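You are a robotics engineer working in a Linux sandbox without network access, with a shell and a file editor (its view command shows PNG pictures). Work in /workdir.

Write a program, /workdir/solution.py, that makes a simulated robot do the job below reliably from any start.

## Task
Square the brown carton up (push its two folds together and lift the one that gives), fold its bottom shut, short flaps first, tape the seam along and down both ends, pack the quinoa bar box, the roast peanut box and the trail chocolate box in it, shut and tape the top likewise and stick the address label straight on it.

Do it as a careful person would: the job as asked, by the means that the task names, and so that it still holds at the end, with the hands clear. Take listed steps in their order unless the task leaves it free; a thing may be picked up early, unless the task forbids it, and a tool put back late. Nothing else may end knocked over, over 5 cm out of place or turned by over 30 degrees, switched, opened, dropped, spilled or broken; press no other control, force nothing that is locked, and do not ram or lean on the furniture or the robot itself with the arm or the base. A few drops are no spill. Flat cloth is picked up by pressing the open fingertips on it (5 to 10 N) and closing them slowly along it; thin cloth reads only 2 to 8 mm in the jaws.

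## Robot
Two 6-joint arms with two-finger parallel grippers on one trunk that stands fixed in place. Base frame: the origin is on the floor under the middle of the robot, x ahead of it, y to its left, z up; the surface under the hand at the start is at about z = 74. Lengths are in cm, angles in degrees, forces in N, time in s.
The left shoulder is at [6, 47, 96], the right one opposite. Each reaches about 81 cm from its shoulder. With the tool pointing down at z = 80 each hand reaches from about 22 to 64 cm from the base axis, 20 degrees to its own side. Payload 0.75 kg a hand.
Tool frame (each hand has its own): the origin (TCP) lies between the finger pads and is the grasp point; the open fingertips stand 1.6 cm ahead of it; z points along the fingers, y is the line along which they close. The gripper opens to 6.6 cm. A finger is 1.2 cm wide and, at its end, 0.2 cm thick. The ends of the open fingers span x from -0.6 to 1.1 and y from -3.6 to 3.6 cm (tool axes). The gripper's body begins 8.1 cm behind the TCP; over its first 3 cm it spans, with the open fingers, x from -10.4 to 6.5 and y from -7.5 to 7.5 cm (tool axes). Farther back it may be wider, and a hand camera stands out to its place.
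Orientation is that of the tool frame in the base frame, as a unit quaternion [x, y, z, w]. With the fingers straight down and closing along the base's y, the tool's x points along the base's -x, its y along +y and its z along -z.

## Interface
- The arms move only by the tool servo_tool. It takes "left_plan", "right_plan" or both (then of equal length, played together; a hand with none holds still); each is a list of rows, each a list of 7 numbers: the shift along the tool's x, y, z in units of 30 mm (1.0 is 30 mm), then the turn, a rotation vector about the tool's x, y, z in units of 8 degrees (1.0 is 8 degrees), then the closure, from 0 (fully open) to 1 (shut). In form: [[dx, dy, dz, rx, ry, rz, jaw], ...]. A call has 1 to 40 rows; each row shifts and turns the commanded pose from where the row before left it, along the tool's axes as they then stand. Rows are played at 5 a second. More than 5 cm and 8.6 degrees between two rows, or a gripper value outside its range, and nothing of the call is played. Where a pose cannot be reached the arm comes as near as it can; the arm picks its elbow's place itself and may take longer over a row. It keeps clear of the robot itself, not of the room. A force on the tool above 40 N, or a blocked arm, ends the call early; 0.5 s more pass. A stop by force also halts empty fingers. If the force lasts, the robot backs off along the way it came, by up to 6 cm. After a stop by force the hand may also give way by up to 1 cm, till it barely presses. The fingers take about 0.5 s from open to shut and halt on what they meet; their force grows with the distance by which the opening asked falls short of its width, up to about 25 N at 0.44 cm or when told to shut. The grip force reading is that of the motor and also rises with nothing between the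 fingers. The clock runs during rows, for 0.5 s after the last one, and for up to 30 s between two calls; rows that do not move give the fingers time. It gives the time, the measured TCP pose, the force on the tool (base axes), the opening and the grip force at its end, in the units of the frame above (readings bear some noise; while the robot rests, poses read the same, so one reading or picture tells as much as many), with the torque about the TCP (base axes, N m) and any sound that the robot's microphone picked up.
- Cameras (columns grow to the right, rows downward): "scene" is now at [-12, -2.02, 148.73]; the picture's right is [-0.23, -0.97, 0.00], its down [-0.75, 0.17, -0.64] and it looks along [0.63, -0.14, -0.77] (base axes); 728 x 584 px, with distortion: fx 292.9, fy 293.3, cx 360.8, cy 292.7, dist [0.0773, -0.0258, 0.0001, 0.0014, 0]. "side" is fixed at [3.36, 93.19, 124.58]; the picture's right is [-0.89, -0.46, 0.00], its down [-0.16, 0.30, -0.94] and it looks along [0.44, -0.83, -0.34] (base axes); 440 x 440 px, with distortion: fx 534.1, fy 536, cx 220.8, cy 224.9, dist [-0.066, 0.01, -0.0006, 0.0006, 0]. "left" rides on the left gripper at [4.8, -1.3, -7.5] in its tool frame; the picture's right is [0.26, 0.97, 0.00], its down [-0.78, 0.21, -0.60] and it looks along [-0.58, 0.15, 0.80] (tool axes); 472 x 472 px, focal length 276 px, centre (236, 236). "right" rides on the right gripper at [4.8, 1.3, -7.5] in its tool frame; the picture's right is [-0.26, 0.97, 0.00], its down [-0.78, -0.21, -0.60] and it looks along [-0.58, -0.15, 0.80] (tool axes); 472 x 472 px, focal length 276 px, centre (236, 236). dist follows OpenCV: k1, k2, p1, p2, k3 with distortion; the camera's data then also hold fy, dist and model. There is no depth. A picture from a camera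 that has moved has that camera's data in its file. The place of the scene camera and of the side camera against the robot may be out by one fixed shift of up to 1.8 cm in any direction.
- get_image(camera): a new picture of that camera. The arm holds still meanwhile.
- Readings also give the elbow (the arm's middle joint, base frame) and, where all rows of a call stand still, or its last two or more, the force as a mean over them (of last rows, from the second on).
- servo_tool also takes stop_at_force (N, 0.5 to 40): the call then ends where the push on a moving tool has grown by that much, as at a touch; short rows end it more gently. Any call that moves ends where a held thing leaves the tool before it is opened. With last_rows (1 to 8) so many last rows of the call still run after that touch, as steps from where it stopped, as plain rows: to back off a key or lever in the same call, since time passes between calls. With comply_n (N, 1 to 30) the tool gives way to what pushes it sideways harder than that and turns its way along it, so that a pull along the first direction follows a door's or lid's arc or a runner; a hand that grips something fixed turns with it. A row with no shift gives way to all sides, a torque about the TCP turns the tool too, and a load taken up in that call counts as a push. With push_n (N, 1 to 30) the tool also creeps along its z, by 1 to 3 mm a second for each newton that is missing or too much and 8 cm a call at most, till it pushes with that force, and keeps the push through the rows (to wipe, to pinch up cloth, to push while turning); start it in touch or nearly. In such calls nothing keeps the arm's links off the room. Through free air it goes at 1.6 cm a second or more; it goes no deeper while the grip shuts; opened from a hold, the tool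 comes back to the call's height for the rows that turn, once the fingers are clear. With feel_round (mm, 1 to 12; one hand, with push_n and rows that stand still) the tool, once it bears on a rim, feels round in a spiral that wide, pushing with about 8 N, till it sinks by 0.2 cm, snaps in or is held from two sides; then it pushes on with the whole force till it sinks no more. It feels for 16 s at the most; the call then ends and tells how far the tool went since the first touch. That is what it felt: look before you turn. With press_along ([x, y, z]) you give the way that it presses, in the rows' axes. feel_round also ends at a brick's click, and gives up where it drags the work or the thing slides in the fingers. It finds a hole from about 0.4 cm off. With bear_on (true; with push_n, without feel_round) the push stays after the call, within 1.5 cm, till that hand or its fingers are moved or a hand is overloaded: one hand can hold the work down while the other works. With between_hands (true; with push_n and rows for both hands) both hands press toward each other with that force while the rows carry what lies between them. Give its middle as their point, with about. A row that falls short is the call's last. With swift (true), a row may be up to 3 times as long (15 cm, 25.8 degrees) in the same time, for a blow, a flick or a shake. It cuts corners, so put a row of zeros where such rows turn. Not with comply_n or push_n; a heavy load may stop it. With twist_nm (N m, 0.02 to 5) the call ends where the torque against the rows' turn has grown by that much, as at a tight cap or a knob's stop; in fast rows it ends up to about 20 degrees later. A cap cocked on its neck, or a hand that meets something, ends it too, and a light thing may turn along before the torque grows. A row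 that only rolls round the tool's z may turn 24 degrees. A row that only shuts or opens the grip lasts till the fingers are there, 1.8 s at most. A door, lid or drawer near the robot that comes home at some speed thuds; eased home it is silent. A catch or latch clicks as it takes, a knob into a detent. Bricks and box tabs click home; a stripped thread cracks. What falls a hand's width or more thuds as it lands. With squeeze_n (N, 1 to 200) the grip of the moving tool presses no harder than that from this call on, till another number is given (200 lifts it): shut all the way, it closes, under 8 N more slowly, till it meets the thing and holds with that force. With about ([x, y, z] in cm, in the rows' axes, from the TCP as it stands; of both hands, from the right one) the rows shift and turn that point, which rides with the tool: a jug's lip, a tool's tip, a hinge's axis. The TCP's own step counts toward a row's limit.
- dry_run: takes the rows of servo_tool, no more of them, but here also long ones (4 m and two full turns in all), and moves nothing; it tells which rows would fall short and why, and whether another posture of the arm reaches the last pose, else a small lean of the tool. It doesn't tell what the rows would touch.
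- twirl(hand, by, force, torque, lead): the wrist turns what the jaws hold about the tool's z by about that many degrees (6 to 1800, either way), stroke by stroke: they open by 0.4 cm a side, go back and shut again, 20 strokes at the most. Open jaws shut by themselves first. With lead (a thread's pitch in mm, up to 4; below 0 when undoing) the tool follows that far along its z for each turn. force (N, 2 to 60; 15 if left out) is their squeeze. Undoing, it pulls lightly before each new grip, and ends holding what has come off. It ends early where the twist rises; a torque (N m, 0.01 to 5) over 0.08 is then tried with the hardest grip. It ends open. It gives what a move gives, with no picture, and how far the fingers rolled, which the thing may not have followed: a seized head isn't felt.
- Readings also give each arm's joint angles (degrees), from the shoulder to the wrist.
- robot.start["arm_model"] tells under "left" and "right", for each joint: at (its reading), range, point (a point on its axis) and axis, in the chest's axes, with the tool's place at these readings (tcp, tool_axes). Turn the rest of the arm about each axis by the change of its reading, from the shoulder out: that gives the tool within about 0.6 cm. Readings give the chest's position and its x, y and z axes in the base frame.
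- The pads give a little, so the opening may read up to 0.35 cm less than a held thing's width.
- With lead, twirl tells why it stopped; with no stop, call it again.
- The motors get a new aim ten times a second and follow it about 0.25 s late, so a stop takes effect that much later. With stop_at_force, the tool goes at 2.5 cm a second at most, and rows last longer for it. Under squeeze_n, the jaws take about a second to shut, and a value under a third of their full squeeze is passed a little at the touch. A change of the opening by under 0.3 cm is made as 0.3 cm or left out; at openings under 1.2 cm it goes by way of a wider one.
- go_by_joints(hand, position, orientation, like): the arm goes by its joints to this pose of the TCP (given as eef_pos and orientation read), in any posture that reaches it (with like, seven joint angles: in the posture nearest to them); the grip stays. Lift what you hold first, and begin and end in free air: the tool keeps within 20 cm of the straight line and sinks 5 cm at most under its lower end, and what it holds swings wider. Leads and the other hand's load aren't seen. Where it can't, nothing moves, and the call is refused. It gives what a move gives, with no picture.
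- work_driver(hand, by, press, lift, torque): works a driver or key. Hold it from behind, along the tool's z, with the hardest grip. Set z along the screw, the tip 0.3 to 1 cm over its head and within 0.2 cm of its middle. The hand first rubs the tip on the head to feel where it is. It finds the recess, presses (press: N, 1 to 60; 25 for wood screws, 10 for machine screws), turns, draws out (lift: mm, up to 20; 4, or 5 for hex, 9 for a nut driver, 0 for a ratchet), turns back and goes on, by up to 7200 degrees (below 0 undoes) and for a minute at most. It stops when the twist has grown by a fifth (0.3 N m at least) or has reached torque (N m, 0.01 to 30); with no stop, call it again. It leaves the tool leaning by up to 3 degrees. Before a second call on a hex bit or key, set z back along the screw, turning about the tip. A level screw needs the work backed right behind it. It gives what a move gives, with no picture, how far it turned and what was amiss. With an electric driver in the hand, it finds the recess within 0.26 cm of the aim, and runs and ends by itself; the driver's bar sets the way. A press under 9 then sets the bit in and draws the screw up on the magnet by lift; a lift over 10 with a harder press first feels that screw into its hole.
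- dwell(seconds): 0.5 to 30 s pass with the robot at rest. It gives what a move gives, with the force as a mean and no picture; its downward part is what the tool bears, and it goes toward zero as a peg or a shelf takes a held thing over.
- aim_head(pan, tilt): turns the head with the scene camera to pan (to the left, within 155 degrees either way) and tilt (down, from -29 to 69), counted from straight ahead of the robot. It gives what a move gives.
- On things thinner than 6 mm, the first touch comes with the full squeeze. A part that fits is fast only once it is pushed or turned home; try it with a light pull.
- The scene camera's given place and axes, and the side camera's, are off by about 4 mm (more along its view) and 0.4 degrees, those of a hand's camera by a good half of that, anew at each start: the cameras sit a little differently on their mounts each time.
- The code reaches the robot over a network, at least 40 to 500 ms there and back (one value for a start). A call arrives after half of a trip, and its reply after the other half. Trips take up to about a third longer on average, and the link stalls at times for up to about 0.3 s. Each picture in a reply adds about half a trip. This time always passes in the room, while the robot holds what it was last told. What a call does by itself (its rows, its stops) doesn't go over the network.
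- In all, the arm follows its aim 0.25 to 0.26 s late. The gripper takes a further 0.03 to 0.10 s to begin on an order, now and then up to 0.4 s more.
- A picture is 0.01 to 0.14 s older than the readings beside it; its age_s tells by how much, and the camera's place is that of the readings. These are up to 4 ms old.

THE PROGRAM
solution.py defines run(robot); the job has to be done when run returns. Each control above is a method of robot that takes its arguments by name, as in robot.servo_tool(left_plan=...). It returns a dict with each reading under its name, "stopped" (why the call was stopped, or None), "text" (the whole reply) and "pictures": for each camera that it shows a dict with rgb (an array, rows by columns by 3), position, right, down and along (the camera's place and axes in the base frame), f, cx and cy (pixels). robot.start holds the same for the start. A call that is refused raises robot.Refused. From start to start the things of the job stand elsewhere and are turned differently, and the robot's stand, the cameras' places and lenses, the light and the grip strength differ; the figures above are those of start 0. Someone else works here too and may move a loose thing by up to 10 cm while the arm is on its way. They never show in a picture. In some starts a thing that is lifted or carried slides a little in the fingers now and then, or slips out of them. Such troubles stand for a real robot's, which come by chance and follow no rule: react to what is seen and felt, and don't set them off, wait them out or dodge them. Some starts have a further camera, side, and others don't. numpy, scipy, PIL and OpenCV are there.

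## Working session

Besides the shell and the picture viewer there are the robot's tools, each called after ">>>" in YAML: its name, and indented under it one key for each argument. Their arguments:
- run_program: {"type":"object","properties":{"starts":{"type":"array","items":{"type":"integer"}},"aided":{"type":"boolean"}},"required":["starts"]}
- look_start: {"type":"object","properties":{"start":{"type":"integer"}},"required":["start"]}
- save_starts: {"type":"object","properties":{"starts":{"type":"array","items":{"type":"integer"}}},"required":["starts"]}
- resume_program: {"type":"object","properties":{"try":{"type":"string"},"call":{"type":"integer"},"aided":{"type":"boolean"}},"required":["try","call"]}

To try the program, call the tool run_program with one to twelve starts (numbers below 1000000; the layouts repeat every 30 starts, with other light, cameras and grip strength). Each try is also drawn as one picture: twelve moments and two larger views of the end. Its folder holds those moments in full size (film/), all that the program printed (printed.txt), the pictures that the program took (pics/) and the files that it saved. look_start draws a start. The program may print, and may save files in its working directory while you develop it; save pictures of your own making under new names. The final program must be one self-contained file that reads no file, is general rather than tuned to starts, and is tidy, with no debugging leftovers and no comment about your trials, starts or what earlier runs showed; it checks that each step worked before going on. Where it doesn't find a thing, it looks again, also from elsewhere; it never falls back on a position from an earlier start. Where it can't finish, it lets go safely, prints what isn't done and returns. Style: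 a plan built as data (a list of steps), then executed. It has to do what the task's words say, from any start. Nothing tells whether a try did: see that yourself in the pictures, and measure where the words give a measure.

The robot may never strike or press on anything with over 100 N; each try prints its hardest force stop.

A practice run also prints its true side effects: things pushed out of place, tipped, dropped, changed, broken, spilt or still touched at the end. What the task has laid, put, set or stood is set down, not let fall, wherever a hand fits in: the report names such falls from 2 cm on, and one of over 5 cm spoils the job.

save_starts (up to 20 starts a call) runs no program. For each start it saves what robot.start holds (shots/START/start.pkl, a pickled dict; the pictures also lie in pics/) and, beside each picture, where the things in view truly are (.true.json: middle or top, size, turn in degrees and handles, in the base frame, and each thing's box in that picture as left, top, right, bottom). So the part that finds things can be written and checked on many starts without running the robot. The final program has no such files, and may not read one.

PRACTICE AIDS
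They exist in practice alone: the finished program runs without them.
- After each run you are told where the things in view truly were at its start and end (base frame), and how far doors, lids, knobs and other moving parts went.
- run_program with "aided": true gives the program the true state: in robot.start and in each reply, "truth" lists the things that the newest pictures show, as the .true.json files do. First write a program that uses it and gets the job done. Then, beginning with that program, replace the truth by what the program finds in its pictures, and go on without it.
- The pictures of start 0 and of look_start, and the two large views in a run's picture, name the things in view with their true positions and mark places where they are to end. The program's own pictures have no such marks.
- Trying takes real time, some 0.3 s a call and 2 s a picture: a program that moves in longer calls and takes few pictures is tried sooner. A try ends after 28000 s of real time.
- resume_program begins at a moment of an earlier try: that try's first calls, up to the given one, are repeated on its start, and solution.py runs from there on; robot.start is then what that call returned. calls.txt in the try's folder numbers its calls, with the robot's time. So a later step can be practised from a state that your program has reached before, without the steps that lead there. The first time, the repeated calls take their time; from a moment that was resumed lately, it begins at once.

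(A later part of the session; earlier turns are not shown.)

```bash
cd /workdir && ls && ls src exp tmp && wc -l src/*.py && cat src/10_geo.py src/20_arm.py
```

```text
exp
pics
runs
shots
solution.py
src
start0
tmp
exp:
c1.py
e1.py
e10.py
e11.py
e2.py
e3.py
e4.py
e5.py
e6.py
e7.py
e8.py
e9.py
f1.py
lib0.py
truth.py

src:
10_geo.py
20_arm.py
30_cal.py
35_room.py
50_job.py
dev_post.py
dev_pre.py

tmp:
a.png
b.png
ba.py
ba0.pkl
ba1.pkl
ba3.pkl
bafit.py
cal.py
cal0.pkl
cal1.pkl
cal3.pkl
calt.py
design.py
fake.py
go.sh
gunm.py
k1.py
k2.py
lay.py
lg.py
m.py
m0.png
m1.png
mk.py
plat.py
pts1.npy
pts3.npy
sag.py
tile.py
top.py
trk.py
  124 src/10_geo.py
  109 src/20_arm.py
   96 src/30_cal.py
   45 src/35_room.py
  213 src/50_job.py
   38 src/dev_post.py
   20 src/dev_pre.py
  645 total
"""Make up, pack, tape and label a carton with two arms.

Lengths are in cm and angles in degrees, in the base frame.  The job is the list of steps in plan().
"""
from collections import namedtuple

import cv2
import numpy as np
from scipy.optimize import least_squares, minimize
from scipy.spatial.transform import Rotation

X, Y, Z = np.eye(3)
TABLE = 74.0


class Trouble(Exception):
    """A step did not work."""


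# ---------------------------------------------------------------- geometry

def vec(*values):
    return np.array(values, float)


def unit(v):
    return v / np.linalg.norm(v, axis=-1, keepdims=True)


def sin(angle):
    return np.sin(np.radians(angle))


def cos(angle):
    return np.cos(np.radians(angle))


def wrap(angle, period=360):
    return (angle + period / 2) % period - period / 2


def turn(axis, angle=1.0):
    """Rotation about a unit axis by an angle, or by a rotation vector."""
    return cv2.Rodrigues(np.radians(np.asarray(axis, float) * angle))[0]


def turn_of(matrix):
    return np.degrees(Rotation.from_matrix(matrix).as_rotvec())


def heading(yaw, down=0.0):
    return vec(cos(yaw) * cos(down), sin(yaw) * cos(down), -sin(down))


def yaw_of(v):
    return float(np.degrees(np.arctan2(v[1], v[0])))


def frame(z, x=None, y=None):
    """Tool axes from the direction of the fingers and a hint for one other axis."""
    z = unit(z)
    y = unit(np.cross(z, x) if y is None else y - z * (y @ z))
    return np.column_stack([np.cross(y, z), y, z])


def at_height(p, z):
    return vec(p[0], p[1], z)


# ---------------------------------------------------------------- arm model

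SHOULDER = vec(6, -47, 96)
UPPER, UPPER_BEND, FORE, HAND = np.hypot(5.955, 30), np.degrees(np.arctan2(5.955, 30)), 30.0, 19.97
LOWEST, HIGHEST = vec(-170, -100, 24, -165, 8, -168), vec(170, 67, 172, 165, 121, 168)
FLANGE = np.array([[0, 0, 1.0], [0, 1, 0], [-1, 0, 0]])
MIRROR = {"left": np.diag([1.0, -1, 1]), "right": np.eye(3)}
FRICTION = vec(0.09, 0.73, 0.49, 0.22, 0.23, 0.2)      # degrees by which each joint trails its aim
SAG = vec(0, 0.023, 0.0143, 0.059, 0.03, 0)            # degrees per cm of the hand's lever
OPEN = 6.6
TIP = 1.6                                              # fingertips ahead of the tool centre


def linkage(q):
    """Tool pose, joint axes and joint places of the right arm."""
    waist = turn(Z, q[0])
    elbow = SHOULDER + waist @ turn(Y, q[1] + UPPER_BEND) @ Z * UPPER
    fore = waist @ turn(Y, q[1] + q[2] - 90)
    wrist = elbow + fore @ X * FORE
    rolled = fore @ turn(X, q[3])
    bent = rolled @ turn(Y, q[4])
    axes = bent @ turn(X, q[5]) @ FLANGE
    return (wrist + axes[:, 2] * HAND, axes, np.array([Z, waist @ Y, waist @ Y, fore @ X, rolled @ Y, bent @ X]),
            np.array([SHOULDER, SHOULDER, elbow, wrist, wrist, wrist]))


def forward(side, q):
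    p, axes = linkage(q)[:2]
    return MIRROR[side] @ p, MIRROR[side] @ axes @ MIRROR[side]


def inverse(side, p, axes):
    """Joint angles for a tool pose, with the elbow up and the wrist bent down."""
    p, axes = MIRROR[side] @ p, MIRROR[side] @ axes @ MIRROR[side]
    wrist = p - axes[:, 2] * HAND - SHOULDER
    span = min(np.linalg.norm(wrist), UPPER + FORE - 1e-6)
    lean = np.arctan2(np.hypot(wrist[0], wrist[1]), wrist[2])
    lean -= np.arccos((UPPER ** 2 + span ** 2 - FORE ** 2) / (2 * UPPER * span))
    bend = np.pi - np.arccos((UPPER ** 2 + FORE ** 2 - span ** 2) / (2 * UPPER * FORE))
    q = vec(yaw_of(wrist), np.degrees(lean) - UPPER_BEND, np.degrees(bend) + UPPER_BEND)
    w = (turn(Z, q[0]) @ turn(Y, q[1] + q[2] - 90)).T @ axes @ FLANGE.T
    return np.r_[q, np.degrees([np.arctan2(w[1, 0], -w[2, 0]), np.arccos(np.clip(w[0, 0], -1, 1)),
                                np.arctan2(w[0, 1], w[0, 2])])]


def margin(side, p, axes):
    """Degrees left to the nearest joint limit; negative where the pose is out of reach."""
    q = inverse(side, p, axes)
    return float(min((q - LOWEST).min(), (HIGHEST - q).min()))


def sag(q):
    p, axes, spindles, places = linkage(q)
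    return SAG * (np.cross(p - 12 * axes[:, 2] - places, -Z) * spindles).sum(1)


Pose = namedtuple("Pose", "p axes gap", defaults=(None, None))


def tip_pose(tip, axes, gap=None):
    return Pose(tip - axes[:, 2] * TIP, axes, gap)


class Arm:
    """One arm in true coordinates; zero errors, friction and sag are allowed for in what it is told."""

    def __init__(self, side, reading):
        self.side = side
        self.zero = np.zeros(6)         # true minus read joint angles
        self.mount = np.zeros(6)        # shift and turn of the hand camera on its mount
        self.drift = np.zeros(6)        # direction in which each joint last moved
        self.read(reading)
        self.gap = OPEN if self.opening > OPEN - 0.4 else 0.0
        self.settle()

    def read(self, reading):
        self.q = np.delete(reading[self.side + "_joint angles"], 2)
        self.opening = reading[self.side + "_opening"]
        self.force = np.array(reading[self.side + "_force"])

    @property
    def pose(self):
        return Pose(*forward(self.side, self.q + self.zero), self.gap)

    @property
    def tip(self):
        return self.pose.p + self.pose.axes[:, 2] * TIP

    @property
    def lag(self):
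        """How far the tool is held back from its goal."""
        return self.goal.p - self.pose.p

    def aim_for(self, q):
        return forward(self.side, q + FRICTION * self.drift - sag(q))

    def settle(self):
        """Take the present pose as the goal; true while nothing but a carried load acts on the tool."""
        self.goal, self.aim = self.pose, self.aim_for(self.q)

    def row(self, pose):
        q = inverse(self.side, pose.p, pose.axes)
        self.drift = np.clip(self.drift + (q - inverse(self.side, *self.goal[:2])) / 0.15, -1, 1)
        (p0, axes0), (p1, axes1) = self.aim, self.aim_for(q - self.zero)
        self.goal, self.aim, self.gap = pose, (p1, axes1), pose.gap
        return [*map(float, axes0.T @ (p1 - p0) / 3), *map(float, turn_of(axes0.T @ axes1) / 8), 1 - pose.gap / OPEN]

    def glide(self, pose):
        """Waypoints to a pose: straight for the tool centre, joint by joint for its turn."""
        q0, q1 = inverse(self.side, *self.goal[:2]), inverse(self.side, *pose[:2])
        return [Pose(self.goal.p + (pose.p - self.goal.p) * t, forward(self.side, q0 + (q1 - q0) * t)[1], pose.gap)
                for t in np.linspace(0, 1, 7)[1:-1]] + [pose]


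class Body:
    """Moves one or both arms through waypoints."""

    def __init__(self, robot):
        self.robot = robot
        self.left, self.right = self.arms = Arm("left", robot.start), Arm("right", robot.start)

    def move(self, paths, step=3.0, swing=6.0, free=True, **options):
        """Play {arm: waypoints} in step with each other.  Give free=False for a move that begins in contact."""
        for arm in paths:
            if free:
                arm.settle()
        tracks = {arm: [arm.goal] for arm in paths}
        for k in range(max(map(len, paths.values()))):
            legs = {}
            for arm, path in paths.items():
                a, b = tracks[arm][-1], path[min(k, len(path) - 1)]
                b = Pose(*(old if new is None else new for old, new in zip(a, b)))
                legs[arm] = a, b, turn_of(a.axes.T @ b.axes)
            count = int(max(max(np.linalg.norm(b.p - a.p) / step, np.linalg.norm(w) / swing)
                            for a, b, w in legs.values()) + 0.95) or 1
            for arm, (a, b, w) in legs.items():
                tracks[arm] += [Pose(a.p + (b.p - a.p) * t, a.axes @ turn(w, t), b.gap)
                                for t in np.arange(1, count + 1) / count]
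        for arm, track in tracks.items():
            if min(margin(arm.side, *pose[:2]) for pose in track) < -2.5:
                raise Trouble(f"the {arm.side} arm cannot reach that far")
        for k in range(1, len(next(iter(tracks.values()))), 40):
            plans = {arm.side + "_plan": [arm.row(pose) for pose in track[k:k + 40]] for arm, track in tracks.items()}
            reply = self.note(self.robot.servo_tool(**plans, **options))
            if reply["stopped"]:
                for arm in paths:
                    arm.settle()
                raise Trouble("the move was stopped: " + reply["stopped"])

    def go(self, arm, *path, **options):
        self.move({arm: path}, **options)

    def fly(self, goals):
        """Take {arm: pose} through free air."""
        self.move({arm: arm.glide(pose) for arm, pose in goals.items()})

    def wait(self, seconds):
        self.note(self.robot.dwell(seconds=seconds))

    def note(self, reply):
        for arm in self.arms:
            arm.read(reply)
        return reply
```

```bash
cd /workdir && cat src/30_cal.py src/35_room.py
```

```text
# ---------------------------------------------------------------- cameras

class View:
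    """A picture with its camera's pose."""

    def __init__(self, picture, arm=None):
        self.rgb, self.arm, self.q = picture["rgb"], arm, None if arm is None else arm.q
        self.matrix = np.array([[picture["f"], 0, picture["cx"] - 0.5],
                                [0, picture.get("fy", picture["f"]), picture["cy"] - 0.5], [0, 0, 1]])
        self.dist = np.array(picture.get("dist", [0] * 5), float)
        axes = np.column_stack([picture[k] for k in ("right", "down", "along")])
        self.given = np.array(picture["position"], float), Rotation.from_matrix(axes).as_matrix()
        self.origin, self.axes = self.given

    def correct(self, mount, zero=None):
        """Set the true pose from the errors of the camera's mount and of the joints that carry it."""
        origin, axes = self.given
        origin, axes = origin + axes @ mount[:3], axes @ turn(mount[3:])
        if self.arm is not None:
            (p0, axes0), (p1, axes1) = forward(self.arm.side, self.q), forward(self.arm.side, self.q + zero)
            origin, axes = p1 + axes1 @ axes0.T @ (origin - p0), axes1 @ axes0.T @ axes
        self.origin, self.axes = origin, axes
        return self

    def project(self, points):
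        local = (np.asarray(points, float) - self.origin) @ self.axes
        x, y = np.moveaxis(local[..., :2] / np.maximum(local[..., 2:], 0.3), -1, 0).clip(-2.0, 2.0)
        k1, k2, p1, p2, _ = self.dist
        r = np.minimum(x * x + y * y, 2.6)
        gain = 1 + k1 * r + k2 * r * r
        bent = np.stack([x * gain + 2 * p1 * x * y + p2 * (r + 2 * x * x),
                         y * gain + 2 * p2 * x * y + p1 * (r + 2 * y * y)], -1)
        return bent * np.diag(self.matrix)[:2] + self.matrix[:2, 2]

    def sights(self, pixels):
        """Unit rays through pixels, in the camera's axes."""
        flat = cv2.undistortPoints(np.asarray(pixels, float).reshape(-1, 1, 2), self.matrix, self.dist)[:, 0]
        return unit(np.c_[flat, np.ones(len(flat))])

    def on_plane(self, pixels, z):
        rays = self.sights(pixels) @ self.axes.T
        return self.origin + rays * (z - self.origin[2]) / rays[:, 2:]


def match_views(views):
    """Pairs of rays from two views that see the same spot: view numbers and rays in camera axes."""
    sift, matcher, found, pairs = cv2.SIFT_create(2000, contrastThreshold=0.015), cv2.BFMatcher(), [], []
    for view in views:
        spots, looks = sift.detectAndCompute(cv2.cvtColor(view.rgb, cv2.COLOR_RGB2GRAY), None)
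        found.append((view.sights([np.subtract(spot.pt, 0.25) for spot in spots]), looks))
    for i, j in zip(*np.triu_indices(len(views), 1)):
        best = matcher.knnMatch(found[i][1], found[j][1], k=2)
        good = np.array([(m.queryIdx, m.trainIdx) for m, n in best if m.distance < 0.75 * n.distance], int)
        if len(good) < 12:
            continue
        a, b = found[i][0][good[:, 0]], found[j][0][good[:, 1]]
        plane = unit(np.cross(views[j].origin - views[i].origin, a @ views[i].axes.T))
        keep = (abs((plane * (b @ views[j].axes.T)).sum(1)) < 0.16) & (np.linalg.norm(a - b, axis=1) > 0.02)
        a, b = a[keep], b[keep]
        if len(a) < 12:
            continue
        keep = cv2.findEssentialMat(a[:, :2] / a[:, 2:], b[:, :2] / b[:, 2:], np.eye(3), cv2.RANSAC, 0.999, 0.004)[1]
        if keep is not None and keep.sum() >= 10:
            keep = np.flatnonzero(keep)
            keep = keep[::len(keep) // 100 + 1]
            pairs.append(np.c_[np.tile([i, j], (len(keep), 1)), a[keep], b[keep]])
    if not pairs:
        raise Trouble("the cameras see nothing in common")
    pairs = np.vstack(pairs)
    return pairs[:, 0].astype(int), pairs[:, 1].astype(int), pairs[:, 2:5], pairs[:, 5:]


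def solve_errors(views):
    """Joint zeros and camera mounts that make all views agree: rows for left, right and the scene camera."""
    first, second, a, b = match_views(views)
    joints, mount = [0.6, 0.6, 0.6, 2.0, 2.0, 2.0], [0.2, 0.2, 0.35, 0.2, 0.2, 0.2]
    spread = np.array([mount + joints, mount + joints, [1.2, 1.2, 1.2, 0.4, 0.4, 0.4] + [1e-6] * 6])

    def misses(x):
        errors = x.reshape(3, 12) * spread
        for view in views:
            row = errors[2 if view.arm is None else int(view.arm.side == "right")]
            view.correct(row[:6], row[6:])
        origins, axes = np.array([v.origin for v in views]), np.array([v.axes for v in views])
        base = unit(origins[second] - origins[first])
        u, v = np.einsum("kij,kj->ki", axes[first], a), np.einsum("kij,kj->ki", axes[second], b)
        nu, nv = np.cross(base, u), np.cross(base, v)
        return 280 * (nu * v).sum(1) / np.sqrt((nu * nu).sum(1) + (nv * nv).sum(1) + 1e-4)

    x = np.zeros(36)
    for scale in (20, 6, 2, 0.8, 0.5):
        weight = 0.6 / (1 + (misses(x) / scale) ** 2)
        x = least_squares(lambda y: np.r_[misses(y) * weight, y], x, max_nfev=4).x
    return x.reshape(3, 12) * spread, int((abs(misses(x)) < 0.7).sum()), len(a)


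# ---------------------------------------------------------------- things and clearance

class Block(namedtuple("Block", "middle yaw size")):
    """An upright cuboid."""

    @property
    def axes(self):
        return turn(Z, self.yaw)

    def corners(self):
        signs = np.array([[x, y, z] for z in (-1, 1) for x, y in ((-1, -1), (1, -1), (1, 1), (-1, 1))])
        return self.middle + signs * self.size / 2 @ self.axes.T

    def distance(self, points):
        out = abs((points - self.middle) @ self.axes) - self.size / 2
        return np.linalg.norm(out.clip(0), axis=-1) + out.max(-1).clip(None, 0)


def hand_points(pose):
    """Points on the skin of a hand: fingers, rail, both cameras and the wrist."""
    points = [(0.2 + x * (0.6 + 0.2 * d), y * (pose.gap / 2 + 0.3 + 0.2 * d), TIP - d)
              for d in np.arange(0, 9.8, 0.8) for x in (-1, 0, 1) for y in (-1, 1)]
    for xs, ys, zs in (((-2, 2), np.linspace(-7.5, 7.5, 9), (-8.1, -11.1)), ((3.5, 6.5), (-3, 0, 3), (-7.2, -10)),
                       ((-6.5, -8.5, -10.4), (-2.2, 0, 2.2), (-8.1, -13)), ((-3, 3), (-3, 3), (-14, -17, -20, -23))):
        points += [(x, y, z) for x in xs for y in ys for z in zs]
    return pose.p + np.array(points) @ pose.axes.T


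def clearance(poses, blocks):
    points = np.vstack([hand_points(pose) for pose in poses])
    return min(block.distance(points).min() for block in blocks)


def reach(side, poses):
    return min(margin(side, *pose[:2]) for pose in poses)


def shifted(pose, by, gap=None):
    return Pose(pose.p + by, pose.axes, pose.gap if gap is None else gap)


def backed(pose, by, gap=None):
    return shifted(pose, -by * pose.axes[:, 2], gap)
```

```bash
cd /workdir && cat src/50_job.py src/dev_pre.py src/dev_post.py exp/truth.py exp/f1.py tmp/mk.py
```

```text
# ---------------------------------------------------------------- the job

LONG, WIDE, DEEP, FLAP, CARD = 22.0, 15.0, 10.0, 7.5, 0.35
BOXES = {"roast peanut box": vec(7.5, 5.2, 4.0), "quinoa bar box": vec(9.0, 4.8, 3.8),
         "trail chocolate box": vec(10.0, 4.5, 3.0)}
SURVEY = np.array([[0, -20, 152, 80, 38, -42], [18, -42, 152, -4, 26, 60], [58, -36, 162, -90, 30, 38],
                   [78, -4, 134, -62, 64, 96], [64, 0, 98, -20, 72, 70], [54, -16, 104, 4, 60, 72],
                   [50, -2, 106, 12, 56, 34], [50, 22, 60, -40, 74, -18]], float)
DOWN = frame(-Z, y=Y)
TABLETOP = Block(vec(60, 0, TABLE - 5), 0, vec(200, 300, 10))


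class Job:
    def __init__(self, robot):
        self.robot, self.body = robot, Body(robot)
        self.left, self.right = self.body.arms
        self.head = np.zeros(6)     # error of the scene camera
        self.things = {}            # Blocks of what stands on the table, by name

    # ------------------------------------------------------------ looking

    def look(self, arm=None):
        name = "scene" if arm is None else arm.side
        view = View(self.robot.get_image(camera=name)["pictures"][name], arm)
        return view.correct(self.head) if arm is None else view.correct(arm.mount, arm.zero)

    def withdraw(self, *arms):
        """Lift the hands and take them out of the scene camera's way."""
        arms = arms or self.body.arms
        rests = {arm: Pose(MIRROR[arm.side] @ vec(30, -44 if arm is self.left else -62, 104), DOWN, OPEN) for arm in arms}
        arms = [arm for arm in arms if np.linalg.norm(arm.pose.p - rests[arm].p) > 3]
        if arms:
            self.body.move({arm: self.route(arm, rests[arm]) for arm in arms})

    def route(self, arm, pose, over=None):
        """Waypoints to a pose by way of a safe height."""
        over = self.ceiling() if over is None else over
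        start = arm.pose
        up = self.raised(arm, start, over)
        arm.goal = up
        path = arm.glide(self.raised(arm, pose, over))
        arm.goal = start
        return [up] + path + [pose]

    def ceiling(self):
        return max([TABLE + 8] + [block.corners()[:, 2].max() for block in self.things.values()]) + 3

    @staticmethod
    def raised(arm, pose, over):
        """The pose lifted till the hand is above a height, and drawn in if that is out of reach."""
        pose = shifted(pose, Z * max(0.0, over - hand_points(pose)[:, 2].min()))
        inward = unit(at_height(MIRROR[arm.side] @ SHOULDER - pose.p, 0))
        for pull in range(12):
            if reach(arm.side, [shifted(pose, inward * pull)]) > 0:
                return shifted(pose, inward * pull)
        return pose

    def others(self, *names):
        return [block for name, block in self.things.items() if name not in names]

    def calibrate(self):
        self.robot.aim_head(pan=-12, tilt=47)
        self.withdraw()
        views = [self.look()]
        for k in range(len(SURVEY)):
            self.body.fly({arm: Pose(*forward(arm.side, SURVEY[(k + lead) % len(SURVEY)]), OPEN)
                           for arm, lead in ((self.left, 4), (self.right, 0))})
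            views += [self.look(arm) for arm in self.body.arms]
        errors, agreeing, _ = solve_errors(views)
        if agreeing < 300:
            raise Trouble("the cameras do not agree")
        for arm, row in zip(self.body.arms, errors):
            arm.mount, arm.zero = row[:6], row[6:]
        self.head, self.survey = errors[2, :6], views
        self.withdraw()

    # ------------------------------------------------------------ the small boxes

    def grip_for(self, name):
        """The most upright pose in which the left hand can take a box across its width, or None."""
        box = self.things[name]
        for pitch in (0, 12, -12, 24, -24):
            for yaw in (wrap(box.yaw + 45, 180) - 45, wrap(box.yaw + 45, 180) + 135):
                grip = Pose(at_height(box.middle, box.middle[2] + box.size[2] / 2 - 0.7),
                            frame(heading(yaw, 90 - pitch), y=heading(yaw + 90)), OPEN)
                poses = [grip, backed(grip, 3), backed(grip, 6)]
                if reach("left", poses) > 3 and clearance(poses, self.others(name)) > 0.7:
                    return grip
        return None

    def slide_box(self, name, goal):
        """Draw a box over the table with two fingertips on its top."""
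        box, options = self.things[name], []
        way = at_height(goal - box.middle, 0)
        top = at_height(box.middle, TABLE + box.size[2]) - unit(way) * 0.5
        for arm in self.body.arms:
            for yaw in (box.yaw + 90, box.yaw - 90):
                for lean in (0, 15, -15, 30, -30, 42, -42):
                    pose = tip_pose(top, frame(heading(yaw, 90 - lean), y=heading(yaw + 90)), 4.0)
                    poses = [pose, backed(pose, 4), backed(pose, 8), shifted(pose, way), shifted(pose, way + 4 * Z)]
                    room = clearance(poses, self.others(name) + [TABLETOP])
                    options.append((min(room, 2) * 8 + min(reach(arm.side, poses) - 3, 0) * 20 - abs(lean) / 10, arm, pose))
        _, arm, pose = max(options, key=lambda option: option[0])
        self.body.go(arm, *self.route(arm, backed(pose, 8)), backed(pose, 2))
        self.body.go(arm, shifted(pose, -0.45 * Z), step=0.6)
        self.body.go(arm, shifted(pose, way * (1 + 0.6 / np.linalg.norm(way)) - 0.45 * Z), step=1.0, free=False)
        self.body.go(arm, shifted(arm.pose, Z), backed(arm.pose, 5), step=1.5, free=False)
        self.withdraw(arm)

    def take_box(self, name):
        """Grip a box with the left hand and lift it a little."""
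        arm = self.left
        for _ in range(6):
            self.find_boxes()
            grip = self.grip_for(name)
            if grip is None:
                self.slide_box(name, self.open_spot(name))
                continue
            self.body.go(arm, *self.route(arm, backed(grip, 6)))
            if not self.refine_box(name, arm) or (grip := self.grip_for(name)) is None:
                self.withdraw(arm)
                continue
            self.body.go(arm, backed(grip, 3.5), grip, step=1.0)
            self.body.go(arm, Pose(None, None, 0.0), squeeze_n=12)
            if abs(arm.opening - BOXES[name][1]) < 0.6:
                self.body.go(arm, backed(grip, 4, 0.0), step=1.2, free=False)
                return grip
            self.body.go(arm, Pose(None, None, OPEN), Pose(None), backed(grip, 6), free=False)
            self.withdraw(arm)
        raise Trouble(f"the {name} could not be picked up")

    def open_spot(self, name):
        """The nearest free place to which a box can be slid so that the left hand can take it."""
        box = self.things[name]
        spots = [box.middle + far * heading(yaw) for far in (4, 6, 8, 11, 14, 18) for yaw in (135, 160, 110, 180, 90, 60, 0, -135)]
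        try:
            for spot in spots:
                way = np.linspace(box.corners(), box.corners() + spot - box.middle, 6)[1:].reshape(-1, 3)
                self.things[name] = box._replace(middle=spot - 1.5 * unit(spot - box.middle))
                if spot[0] > self.corner[0] + 5 and min(b.distance(way).min() for b in self.others(name)) > 0.3 and self.grip_for(name):
                    return spot
        finally:
            self.things[name] = box
        raise Trouble(f"the {name} is out of reach")

    def set_aside(self, name, place):
        """Clear the work area: put a box by the table's left edge."""
        grip, arm, box = self.take_box(name), self.left, self.things[name]
        spin = turn(Z, wrap(-90 - yaw_of(np.cross(grip.axes[:, 1], Z))))
        middle = at_height(self.corner + vec(5 + 9.5 * place, -8.5, 0), box.middle[2])
        down = Pose(middle + spin @ (grip.p - box.middle), spin @ grip.axes, 0.0)
        self.body.go(arm, *self.route(arm, shifted(down, 2 * Z), self.ceiling() + 2))
        self.body.go(arm, down, step=0.6)
        self.body.go(arm, Pose(None, None, OPEN), free=False)
        self.body.go(arm, backed(down, 5, OPEN))
        self.things[name] = Block(middle, -90, box.size)
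        self.withdraw(arm)

    # ------------------------------------------------------------ squaring the carton

    def draw_flat(self):
        """Slide the flat carton to where both hands reach its folds."""
        arm, goal = self.right, self.corner + vec(8.5, -36, 0)
        for _ in range(5):
            fold, yaw = self.find_flat()
            if np.linalg.norm(fold - goal) < 1.8 and abs(yaw + 90) < 5:
                return
            top = Z * 1.1
            first = tip_pose(fold + heading(yaw) * 19 + top, frame(-Z, y=-heading(yaw)), OPEN)
            last = tip_pose(goal - Y * 19 + top, DOWN, OPEN)
            self.body.go(arm, *self.route(arm, shifted(first, 2 * Z)))
            self.body.go(arm, shifted(first, -0.7 * Z), step=0.6)
            self.body.go(arm, shifted(first, (last.p - first.p) / 3 - 0.7 * Z), shifted(last, -0.7 * Z), step=1.5, swing=3, free=False)
            self.body.go(arm, shifted(last, at_height(arm.lag, -0.7)), step=0.6, free=False)
            self.body.go(arm, shifted(arm.pose, Z), shifted(arm.pose, 5 * Z), step=1.5, free=False)
            self.withdraw(arm)
        raise Trouble("the flat carton could not be moved into place")

    def square_up(self):
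        body, left, right = self.body, self.left, self.right
        fold, yaw = self.find_flat()
        along = heading(yaw)
        stop_axes, fork_axes = frame(heading(yaw, 45), x=-Z), frame(heading(yaw + 180, 70), x=np.cross(along, Z))
        hinge = fold + along * LONG + Z * 0.2

        def stop(inward, up=0.0):
            return tip_pose(fold + along * inward + Z * (0.45 + up), stop_axes, OPEN)

        def fork(angle, inward=0.0, down=0.0):
            """One fingertip on the top wall, the other under the rising fold."""
            gap = 3.6
            corner = hinge + WIDE * (along * cos(angle) + Z * sin(angle)) + 0.35 * Z + 0.2 * along
            overlap = gap * (sin(70) + cos(70) * cos(max(angle, 70)) / sin(max(angle, 70)))
            upper = corner - along * (overlap + inward) - Z * down
            return tip_pose(upper + gap / 2 * (along * sin(70) - Z * cos(70)), fork_axes, gap)

        body.move({left: self.route(left, stop(-1.5, 2)), right: self.route(right, fork(2, -2, -2))})
        body.move({left: [stop(-1.5)], right: [fork(2, -2, -0.2)]}, step=0.6)
        body.move({left: [stop(1.0)], right: [fork(2, 2.2, -0.2)]}, step=0.5, free=False)
        stat(self, 'pinch')
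        hinge = hinge + along * (along @ (right.tip - fork(2).p - fork_axes[:, 2] * TIP)); print('hinge', (hinge - fold) @ along)
        for a, b in ((10, 2.3), (20, 2.3), (35, 1.8)):
            body.go(right, fork(a, b), step=0.7, free=False); stat(self, f'a{a}')
        body.move({right: [fork(a, 0.8, 0.2) for a in (45, 55, 65, 75)] + [fork(85, 0.5, 0.7)], left: [stop(0.4)]}, step=1.0, free=False); stat(self, 'a85')
        body.go(left, stop(-4, 1), stop(-17, 13), free=False)
        body.go(right, *[fork(a, 0.2, 0.7) for a in range(90, 136, 5)], step=1.0, free=False); stat(self, 'a135')
        body.wait(8)
        body.go(right, *[fork(a, 0, 0.5) for a in range(130, 99, -5)], fork(95, 0, -0.3), fork(90, 0, -0.8), fork(80, -0.5, -1.5), step=1.0, free=False); stat(self, 'a80')
        body.go(right, fork(70, -3, -4), free=False)
        self.things["carton"] = Block(fold + along * 11 + Z * 7.7, yaw, vec(22.7, 25, 15.4))
        self.withdraw(); stat(self, 'rest')


# ---------------------------------------------------------------- DEV
import pickle, base64, traceback, zlib
np.set_printoptions(precision=1, suppress=True, linewidth=170)
class Proxy:
    def __init__(s, r, n=0):
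        s.r, s.n, s.start, s.Refused, s.T, s.log, s.views, s.snaps, s.fresh = r, n, r.start, r.Refused, {}, [], [], {}, {}
        s.note(r.start)
    def note(s, r):
        s.fresh = {t['name'].replace('brown carton ', ''): t for t in r.get('truth', [])}; s.T.update(s.fresh)
    def __getattr__(s, k):
        def f(**kw):
            s.n += 1; r = getattr(s.r, k)(**kw); s.note(r)
            if k != 'get_image':
                s.log.append(dict(n=s.n, k=k, r={a: b for a, b in r.items() if a not in ('pictures', 'truth')}))
                x = [l for l in r.get('text', '').split('\n') if l and not l.startswith(('left', 'right', 'chest', 'head', 'time', 'stop', 'truth'))]
                if x: print('   #%d' % s.n, ' '.join(x)[:200])
            return r
        return f
    def save(s): pickle.dump(dict(log=s.log, views=s.views, snaps=s.snaps), open('log.pkl', 'wb'))

_look = Job.look
def look(s, arm=None, tag=''):
    v = _look(s, arm); r = s.robot; name = '%03d%s%s.png' % (r.n, 's' if arm is None else arm.side[0], tag)
    cv2.imwrite(name, v.rgb[:, :, ::-1])
    r.views.append(dict(name=name, step=getattr(r, 'step', ''), origin=v.origin, axes=v.axes, matrix=v.matrix, dist=v.dist, truth=r.fresh, side=arm and arm.side,
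                        q={a.side: a.q + a.zero for a in s.body.arms}, gap={a.side: a.opening for a in s.body.arms}, world=plain(s.__dict__)))
    return v
Job.look = look
def plain(d):
    f = lambda v: (type(v).__name__, *map(f, v)) if hasattr(v, '_fields') else {k: f(x) for k, x in v.items()} if isinstance(v, dict) else v
    return {k: f(v) for k, v in d.items() if k not in ('robot', 'body', 'left', 'right', 'survey')}
def unplain(d):
    f = lambda v: globals()[v[0]](*map(f, v[1:])) if isinstance(v, tuple) and v and isinstance(v[0], str) and v[0][0].isupper() else {k: f(x) for k, x in v.items()} if isinstance(v, dict) else v
    return {k: f(v) for k, v in d.items()}
def snap(s, name):
    r = s.robot; r.snaps[name] = dict(n=r.n, job=plain(s.__dict__), arms=[plain(a.__dict__) for a in s.body.arms], T=dict(r.T), reading=r.log[-1]['r'] if r.log else SNAP and SNAP['reading'])
def arms(s):
    return ' '.join('%s tip%s lag%s F%s' % (a.side[0].upper(), a.tip, a.lag, a.force.round()) for a in s.body.arms)
def stat(s, tag, more=True):
    s.look(None, tag); T = s.robot.T; c = T['brown carton']
    print('#%d' % s.robot.n, tag, c['centre'], c['yaw'], c['tilt'], {k.replace(' flap', '').replace(' bottom', 'B').replace(' top', 'T'): v['now'] for k, v in T.items() if 'now' in v and abs(v['now']) > 2.5 and k not in ('back wall', 'right wall')}, arms(s) if more else '')
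def run(robot):
    if SNAP:
        robot.start = {**SNAP['reading'], **robot.start}
    r = Proxy(robot, SNAP['n'] if SNAP else 0); job = Job(r)
    if SNAP:
        job.__dict__.update(unplain(SNAP['job'])); r.T = {**SNAP['T'], **r.T}
        for a, d in zip(job.body.arms, SNAP['arms']): a.__dict__.update(unplain(d))
    try:
        dev(job)
    except Exception:
        print('>> #%d' % r.n, traceback.format_exc()[-700:], arms(job))
    snap(job, 'end'); r.save(); print('end at call', r.n)
def do(job, *steps):
    for st in steps:
        st = st if isinstance(st, tuple) else (st,); name = '_'.join(str(x).split()[0] for x in st); snap(job, name); job.robot.step = name; print('--', name, 'from call', job.robot.n)
        getattr(job, st[0])(*st[1:])
def _blk(t): return Block(vec(*t['centre']), t['yaw'], vec(*t['size']))
def survey(s):
    T = s.robot.T; q = T['quinoa bar box']['centre']; p = T['roast peanut box']['centre']
    s.corner = vec(32.5 if q[0] > 39 else 27, 35.5 if p[1] > 7 else 25.5, TABLE); L = _blk(T['address label'])
    s.things['label'] = L; s.things['feeder'] = Block(L.middle + heading(L.yaw + 90) * 2.6 - Z * 3.8, L.yaw, vec(12, 11.8, 7.5))
    s.things['gun'] = _blk(next(v for k, v in T.items() if 'gun' in k))
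def find_boxes(s):
    s.look()
    for k in BOXES: s.things[k] = _blk(s.robot.T[k])
def refine_box(s, name, arm): s.look(arm); s.things[name] = _blk(s.robot.T[name]); return True
def find_flat(s):
    s.look(); c = s.robot.T['brown carton']; print('flat', c['centre'], c['yaw']); return at_height(c['centre'], TABLE) - 11 * heading(c['yaw']), c['yaw']
Job.take_stock, Job.find_boxes, Job.refine_box, Job.find_flat = survey, find_boxes, refine_box, find_flat
if 'FAKE' in globals(): solve_errors = lambda v: (np.zeros((3, 12)), 999, 999)
def dev(job):
    do(job,'calibrate','take_stock'); print(job.left.zero,job.right.zero,job.head)
    do(job,*[('set_aside',n,k) for k,n in enumerate(BOXES)],'draw_flat','square_up')
# mk.py exp [run snapshot]: development build -> solution.py, then the kinematic check
import sys,pickle,glob,base64,zlib,subprocess
src=''.join(open(f).read() for f in sorted(glob.glob('src/[0-8]*.py')))+open('src/dev_pre.py').read()
if len(sys.argv)>3:
    S=pickle.load(open(f'runs/{sys.argv[2]}/log.pkl','rb'))['snaps'][sys.argv[3]]; print('resume',sys.argv[2],'call',S['n'])
    src+=f'SNAP=pickle.loads(zlib.decompress(base64.b64decode({base64.b64encode(zlib.compress(pickle.dumps(S)))!r})))\n'
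else: src+='SNAP=None\n'
open('solution.py','w').write(src+open('src/dev_post.py').read()+open('exp/truth.py').read()+open(f'exp/{sys.argv[1]}.py').read())
```

```bash
cd /workdir && python3 tmp/mk.py f1 && tail -5 solution.py && cat tmp/fake.py tmp/tile.py
```

```text
Job.take_stock, Job.find_boxes, Job.refine_box, Job.find_flat = survey, find_boxes, refine_box, find_flat
if 'FAKE' in globals(): solve_errors = lambda v: (np.zeros((3, 12)), 999, 999)
def dev(job):
    do(job,'calibrate','take_stock'); print(job.left.zero,job.right.zero,job.head)
    do(job,*[('set_aside',n,k) for k,n in enumerate(BOXES)],'draw_flat','square_up')
# kinematic stand-in: fake.py [start]
import sys,pickle,numpy as np,os,io,contextlib,json,glob
from scipy.spatial.transform import Rotation as Rot
G={'FAKE':True}; exec(open('solution.py').read(),G)
class F:
    class Refused(Exception): pass
    def __init__(s,r):
        s.start=dict(r); s.r=dict(r); s.c={}; s.d={}
        for i,h in enumerate(('left','right')):
            q=np.delete(r[h+'_joint angles'],2); s.d[h]=G['SNAP']['arms'][i]['drift'] if G['SNAP'] else np.zeros(6); s.c[h]=G['SNAP']['arms'][i]['aim'] if G['SNAP'] else G['forward'](h,q-G['sag'](q))
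    def servo_tool(s,**k):
        for h in('left','right'):
            for row in k.get(h+'_plan',[]):
                p,R=s.c[h]; row=np.array(row)
                if not k.get('swift') and(np.linalg.norm(row[:3])*3>5 or np.linalg.norm(row[3:6])*8>8.6): print('!! long row',row)
                s.c[h]=p+R@row[:3]*3,R@Rot.from_rotvec(np.radians(row[3:6]*8)).as_matrix(); q=G['inverse'](h,*s.c[h]); q=q+G['sag'](q)
                old=np.delete(s.r[h+'_joint angles'],2); q=np.clip(old,q-G['FRICTION'],q+G['FRICTION'])
                if abs(q-old).max()>30: print('!! jump',h,old.round(),q.round())
                s.r[h+'_joint angles']=list(np.insert(q,2,0)); s.r[h+'_opening']=6.6*(1-row[6])
        s.r['stopped']=None; return dict(s.r)
    def get_image(s,camera): return dict(pictures={camera:dict(rgb=np.zeros((8,8,3),np.uint8),f=1,cx=1,cy=1,position=[0,0,0],right=[1,0,0],down=[0,1,0],along=[0,0,1])})
    def dwell(s,**k): return dict(s.r)
    aim_head=dwell
if G['SNAP']: r=dict(G['SNAP']['reading'],text='')
else:
    s=sys.argv[1]; r=pickle.load(open(f'shots/{s}/start.pkl','rb')); r['text']=''; r['truth']=[t for f in glob.glob(f'shots/{s}/pics/*.true.json') for t in json.load(open(f))['things']]
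os.makedirs('/tmp/fk',exist_ok=True); os.chdir('/tmp/fk')
o=io.StringIO()
with contextlib.redirect_stdout(o): G['run'](F(r))
o=o.getvalue(); print(o[o.index('>>'):] if '>>' in o else '\n'.join(l for l in o.split('\n') if l.startswith('!!')) or 'kinematics ok')
import cv2,sys,numpy as np,os
# usage: tile.py out cols scale file[:rot][@x0,y0,x1,y1] ...
out,cols,sc=sys.argv[1],int(sys.argv[2]),float(sys.argv[3]); ims=[]
for a in sys.argv[4:]:
    crop=None; rot=0
    if '@' in a: a,c=a.split('@'); crop=[int(x) for x in c.split(',')]
    if ':' in a: a,r=a.split(':'); rot=int(r)
    im=cv2.imread(a)
    if im is None: print('missing',a); continue
    if crop: im=im[crop[1]:crop[3],crop[0]:crop[2]]
    im=np.ascontiguousarray(np.rot90(im,rot//90))
    im=cv2.resize(im,None,fx=sc,fy=sc,interpolation=cv2.INTER_CUBIC if sc>1 else cv2.INTER_AREA)
    cv2.putText(im,os.path.basename(a)[:-4],(3,14),0,0.5,(0,0,0),3); cv2.putText(im,os.path.basename(a)[:-4],(3,14),0,0.5,(0,255,255),1)
    ims.append(im)
H=max(i.shape[0] for i in ims); W=max(i.shape[1] for i in ims)
rows=(len(ims)+cols-1)//cols; g=np.zeros((H*rows,W*cols,3),np.uint8)
for k,im in enumerate(ims): g[k//cols*H:k//cols*H+im.shape[0],k%cols*W:k%cols*W+im.shape[1]]=im
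cv2.imwrite(out,g); print(g.shape)
```

>>> run_program:
  starts: [3]
  aided: true

```text
start 3: the program ran to its end; ended at 210 s after 102 calls; force stops 0; side effects: none; picture: runs/022_start3/film.png
truly, at the start (base frame, cm): brown carton middle [51.4, -16.3, 74.2], turned -88.0 degrees; quinoa bar box middle [41.2, 2.2, 75.9], turned -38.0 degrees; brown carton inside top [46.9, -16.4, 81.8], turned -88.0 degrees; roast peanut box middle [41.7, 12.8, 76.0], turned -13.0 degrees; trail chocolate box middle [53.0, 5.4, 75.5], turned -83.0 degrees; address label middle [62.7, 4.5, 81.5], turned -84.0 degrees; brown carton back wall middle [51.9, -31.2, 75.1], turned to 178.0 degrees (shut 90.0, open 0.0); brown carton back bottom flap middle [43.0, -31.5, 75.1], turned to 0.0 degrees (shut 90.0, open 0.0); brown carton right bottom flap middle [43.5, -35.0, 74.4], turned to -0.0 degrees (shut 90.0, open 0.0); brown carton back top flap middle [60.7, -31.0, 75.1], turned to 0.0 degrees (shut 90.0, open 0.0); red tape gun middle [51.3, -49.6, 76.9], turned 15.0 degrees; brown carton front bottom flap middle [42.5, -16.5, 74.2], turned to 0.0 degrees (shut 90.0, open 0.0); brown carton left wall middle [51.3, -12.8, 74.8], turned to 2.0 degrees (shut 90.0, open 0.0); brown carton left bottom flap middle [42.8, -13.0, 74.8], turned to 0.0 degrees (shut 90.0, open 0.0); brown carton front top flap middle [60.3, -16.0, 74.2], turned to 0.0 degrees (shut 90.0, open 0.0); brown carton left top flap middle [59.8, -12.5, 74.8], turned to 0.0 degrees (shut 90.0, open 0.0)
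truly, at the end (base frame, cm): brown carton middle [42.5, -11.6, 74.2], turned -96.0 degrees; quinoa bar box middle [46.2, 27.0, 75.9], turned -90.0 degrees; brown carton inside top [38.1, -11.1, 81.8], turned -96.0 degrees; roast peanut box middle [36.9, 26.8, 76.0], turned -90.0 degrees; trail chocolate box middle [56.0, 27.2, 75.5], turned -90.0 degrees; address label middle [62.7, 4.5, 81.5], turned -84.0 degrees; red tape gun middle [51.3, -49.6, 76.9], turned 15.0 degrees; brown carton right bottom flap middle [32.3, -29.1, 74.4], turned to -0.0 degrees (shut 90.0, open 0.0); brown carton right wall middle [40.7, -30.0, 74.4], turned to 2.0 degrees (shut 90.0, open 0.0)
truly, parts that move: brown carton back wall turns from 90 (shut) to 0 (open) degrees: 178 at the start, 178 to 178 on the way, 178 at the end; brown carton back bottom flap turns from 90 (shut) to 0 (open) degrees: 0 at the start, 0 to 0 on the way, 0 at the end; brown carton right bottom flap turns from 90 (shut) to 0 (open) degrees: -0 at the start, -0 to -0 on the way, -0 at the end; brown carton back top flap turns from 90 (shut) to 0 (open) degrees: 0 at the start, 0 to 0 on the way, 0 at the end; brown carton front bottom flap turns from 90 (shut) to 0 (open) degrees: 0 at the start, 0 to 0 on the way, 0 at the end; brown carton left wall turns from 90 (shut) to 0 (open) degrees: 2 at the start, 2 to 2 on the way, 2 at the end; brown carton left bottom flap turns from 90 (shut) to 0 (open) degrees: 0 at the start, 0 to 0 on the way, 0 at the end; brown carton front top flap turns from 90 (shut) to 0 (open) degrees: 0 at the start, 0 to 0 on the way, 0 at the end
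-- calibrate from call 0
-- take_stock from call 28
[-0.  -0.2  0.1  1.6 -2.1 -3.5] [-0.8 -0.  -0.1  0.9  0.7  0.8] [ 0.5  0.6  0.2 -0.1  0.3  0.1]
-- set_aside_roast_0 from call 28
-- set_aside_quinoa_1 from call 39
-- set_aside_trail_2 from call 50
-- draw_flat from call 67
flat [51.4, -16.3, 74.2] -88.0
flat [42.5, -11.7, 74.2] -96.0
flat [42.5, -11.7, 74.2] -96.0
flat [42.5, -11.6, 74.2] -96.0
flat [42.6, -11.5, 74.2] -96.0
>> #102 Traceback (most recent call last):
  File "solution.py", line 639, in run
    dev(job)
    ~~~^^^^^
  File "solution.py", line 663, in dev
    do(job,*[('set_aside',n,k) for k,n in enumerate(BOXES)],'draw_flat','square_up')
    ~~^^^^^^^^^^^^^^^^^^^^^^^^^^^^^^^^^^^^^^^^^^^^^^^^^^^^^^^^^^^^^^^^^^^^^^^^^^^^^^
  File "solution.py", line 646, in do
    getattr(job, st[0])(*st[1:])
    ~~~~~~~~~~~~~~~~~~~^^^^^^^^^
  File "solution.py", line 552, in draw_flat
    raise Trouble("the flat carton could not be moved into place")
<run_path>.Trouble: the flat carton could not be moved into place
 L tip[ 29.9  43.9 102.8] lag[ 0.1  0.1 -0.4] F[4. 0. 1.] R tip[ 29.5 -62.2 102.3] lag[0.5 0.2 0.1] F[-2.  1. -1.]
end at call 102
```

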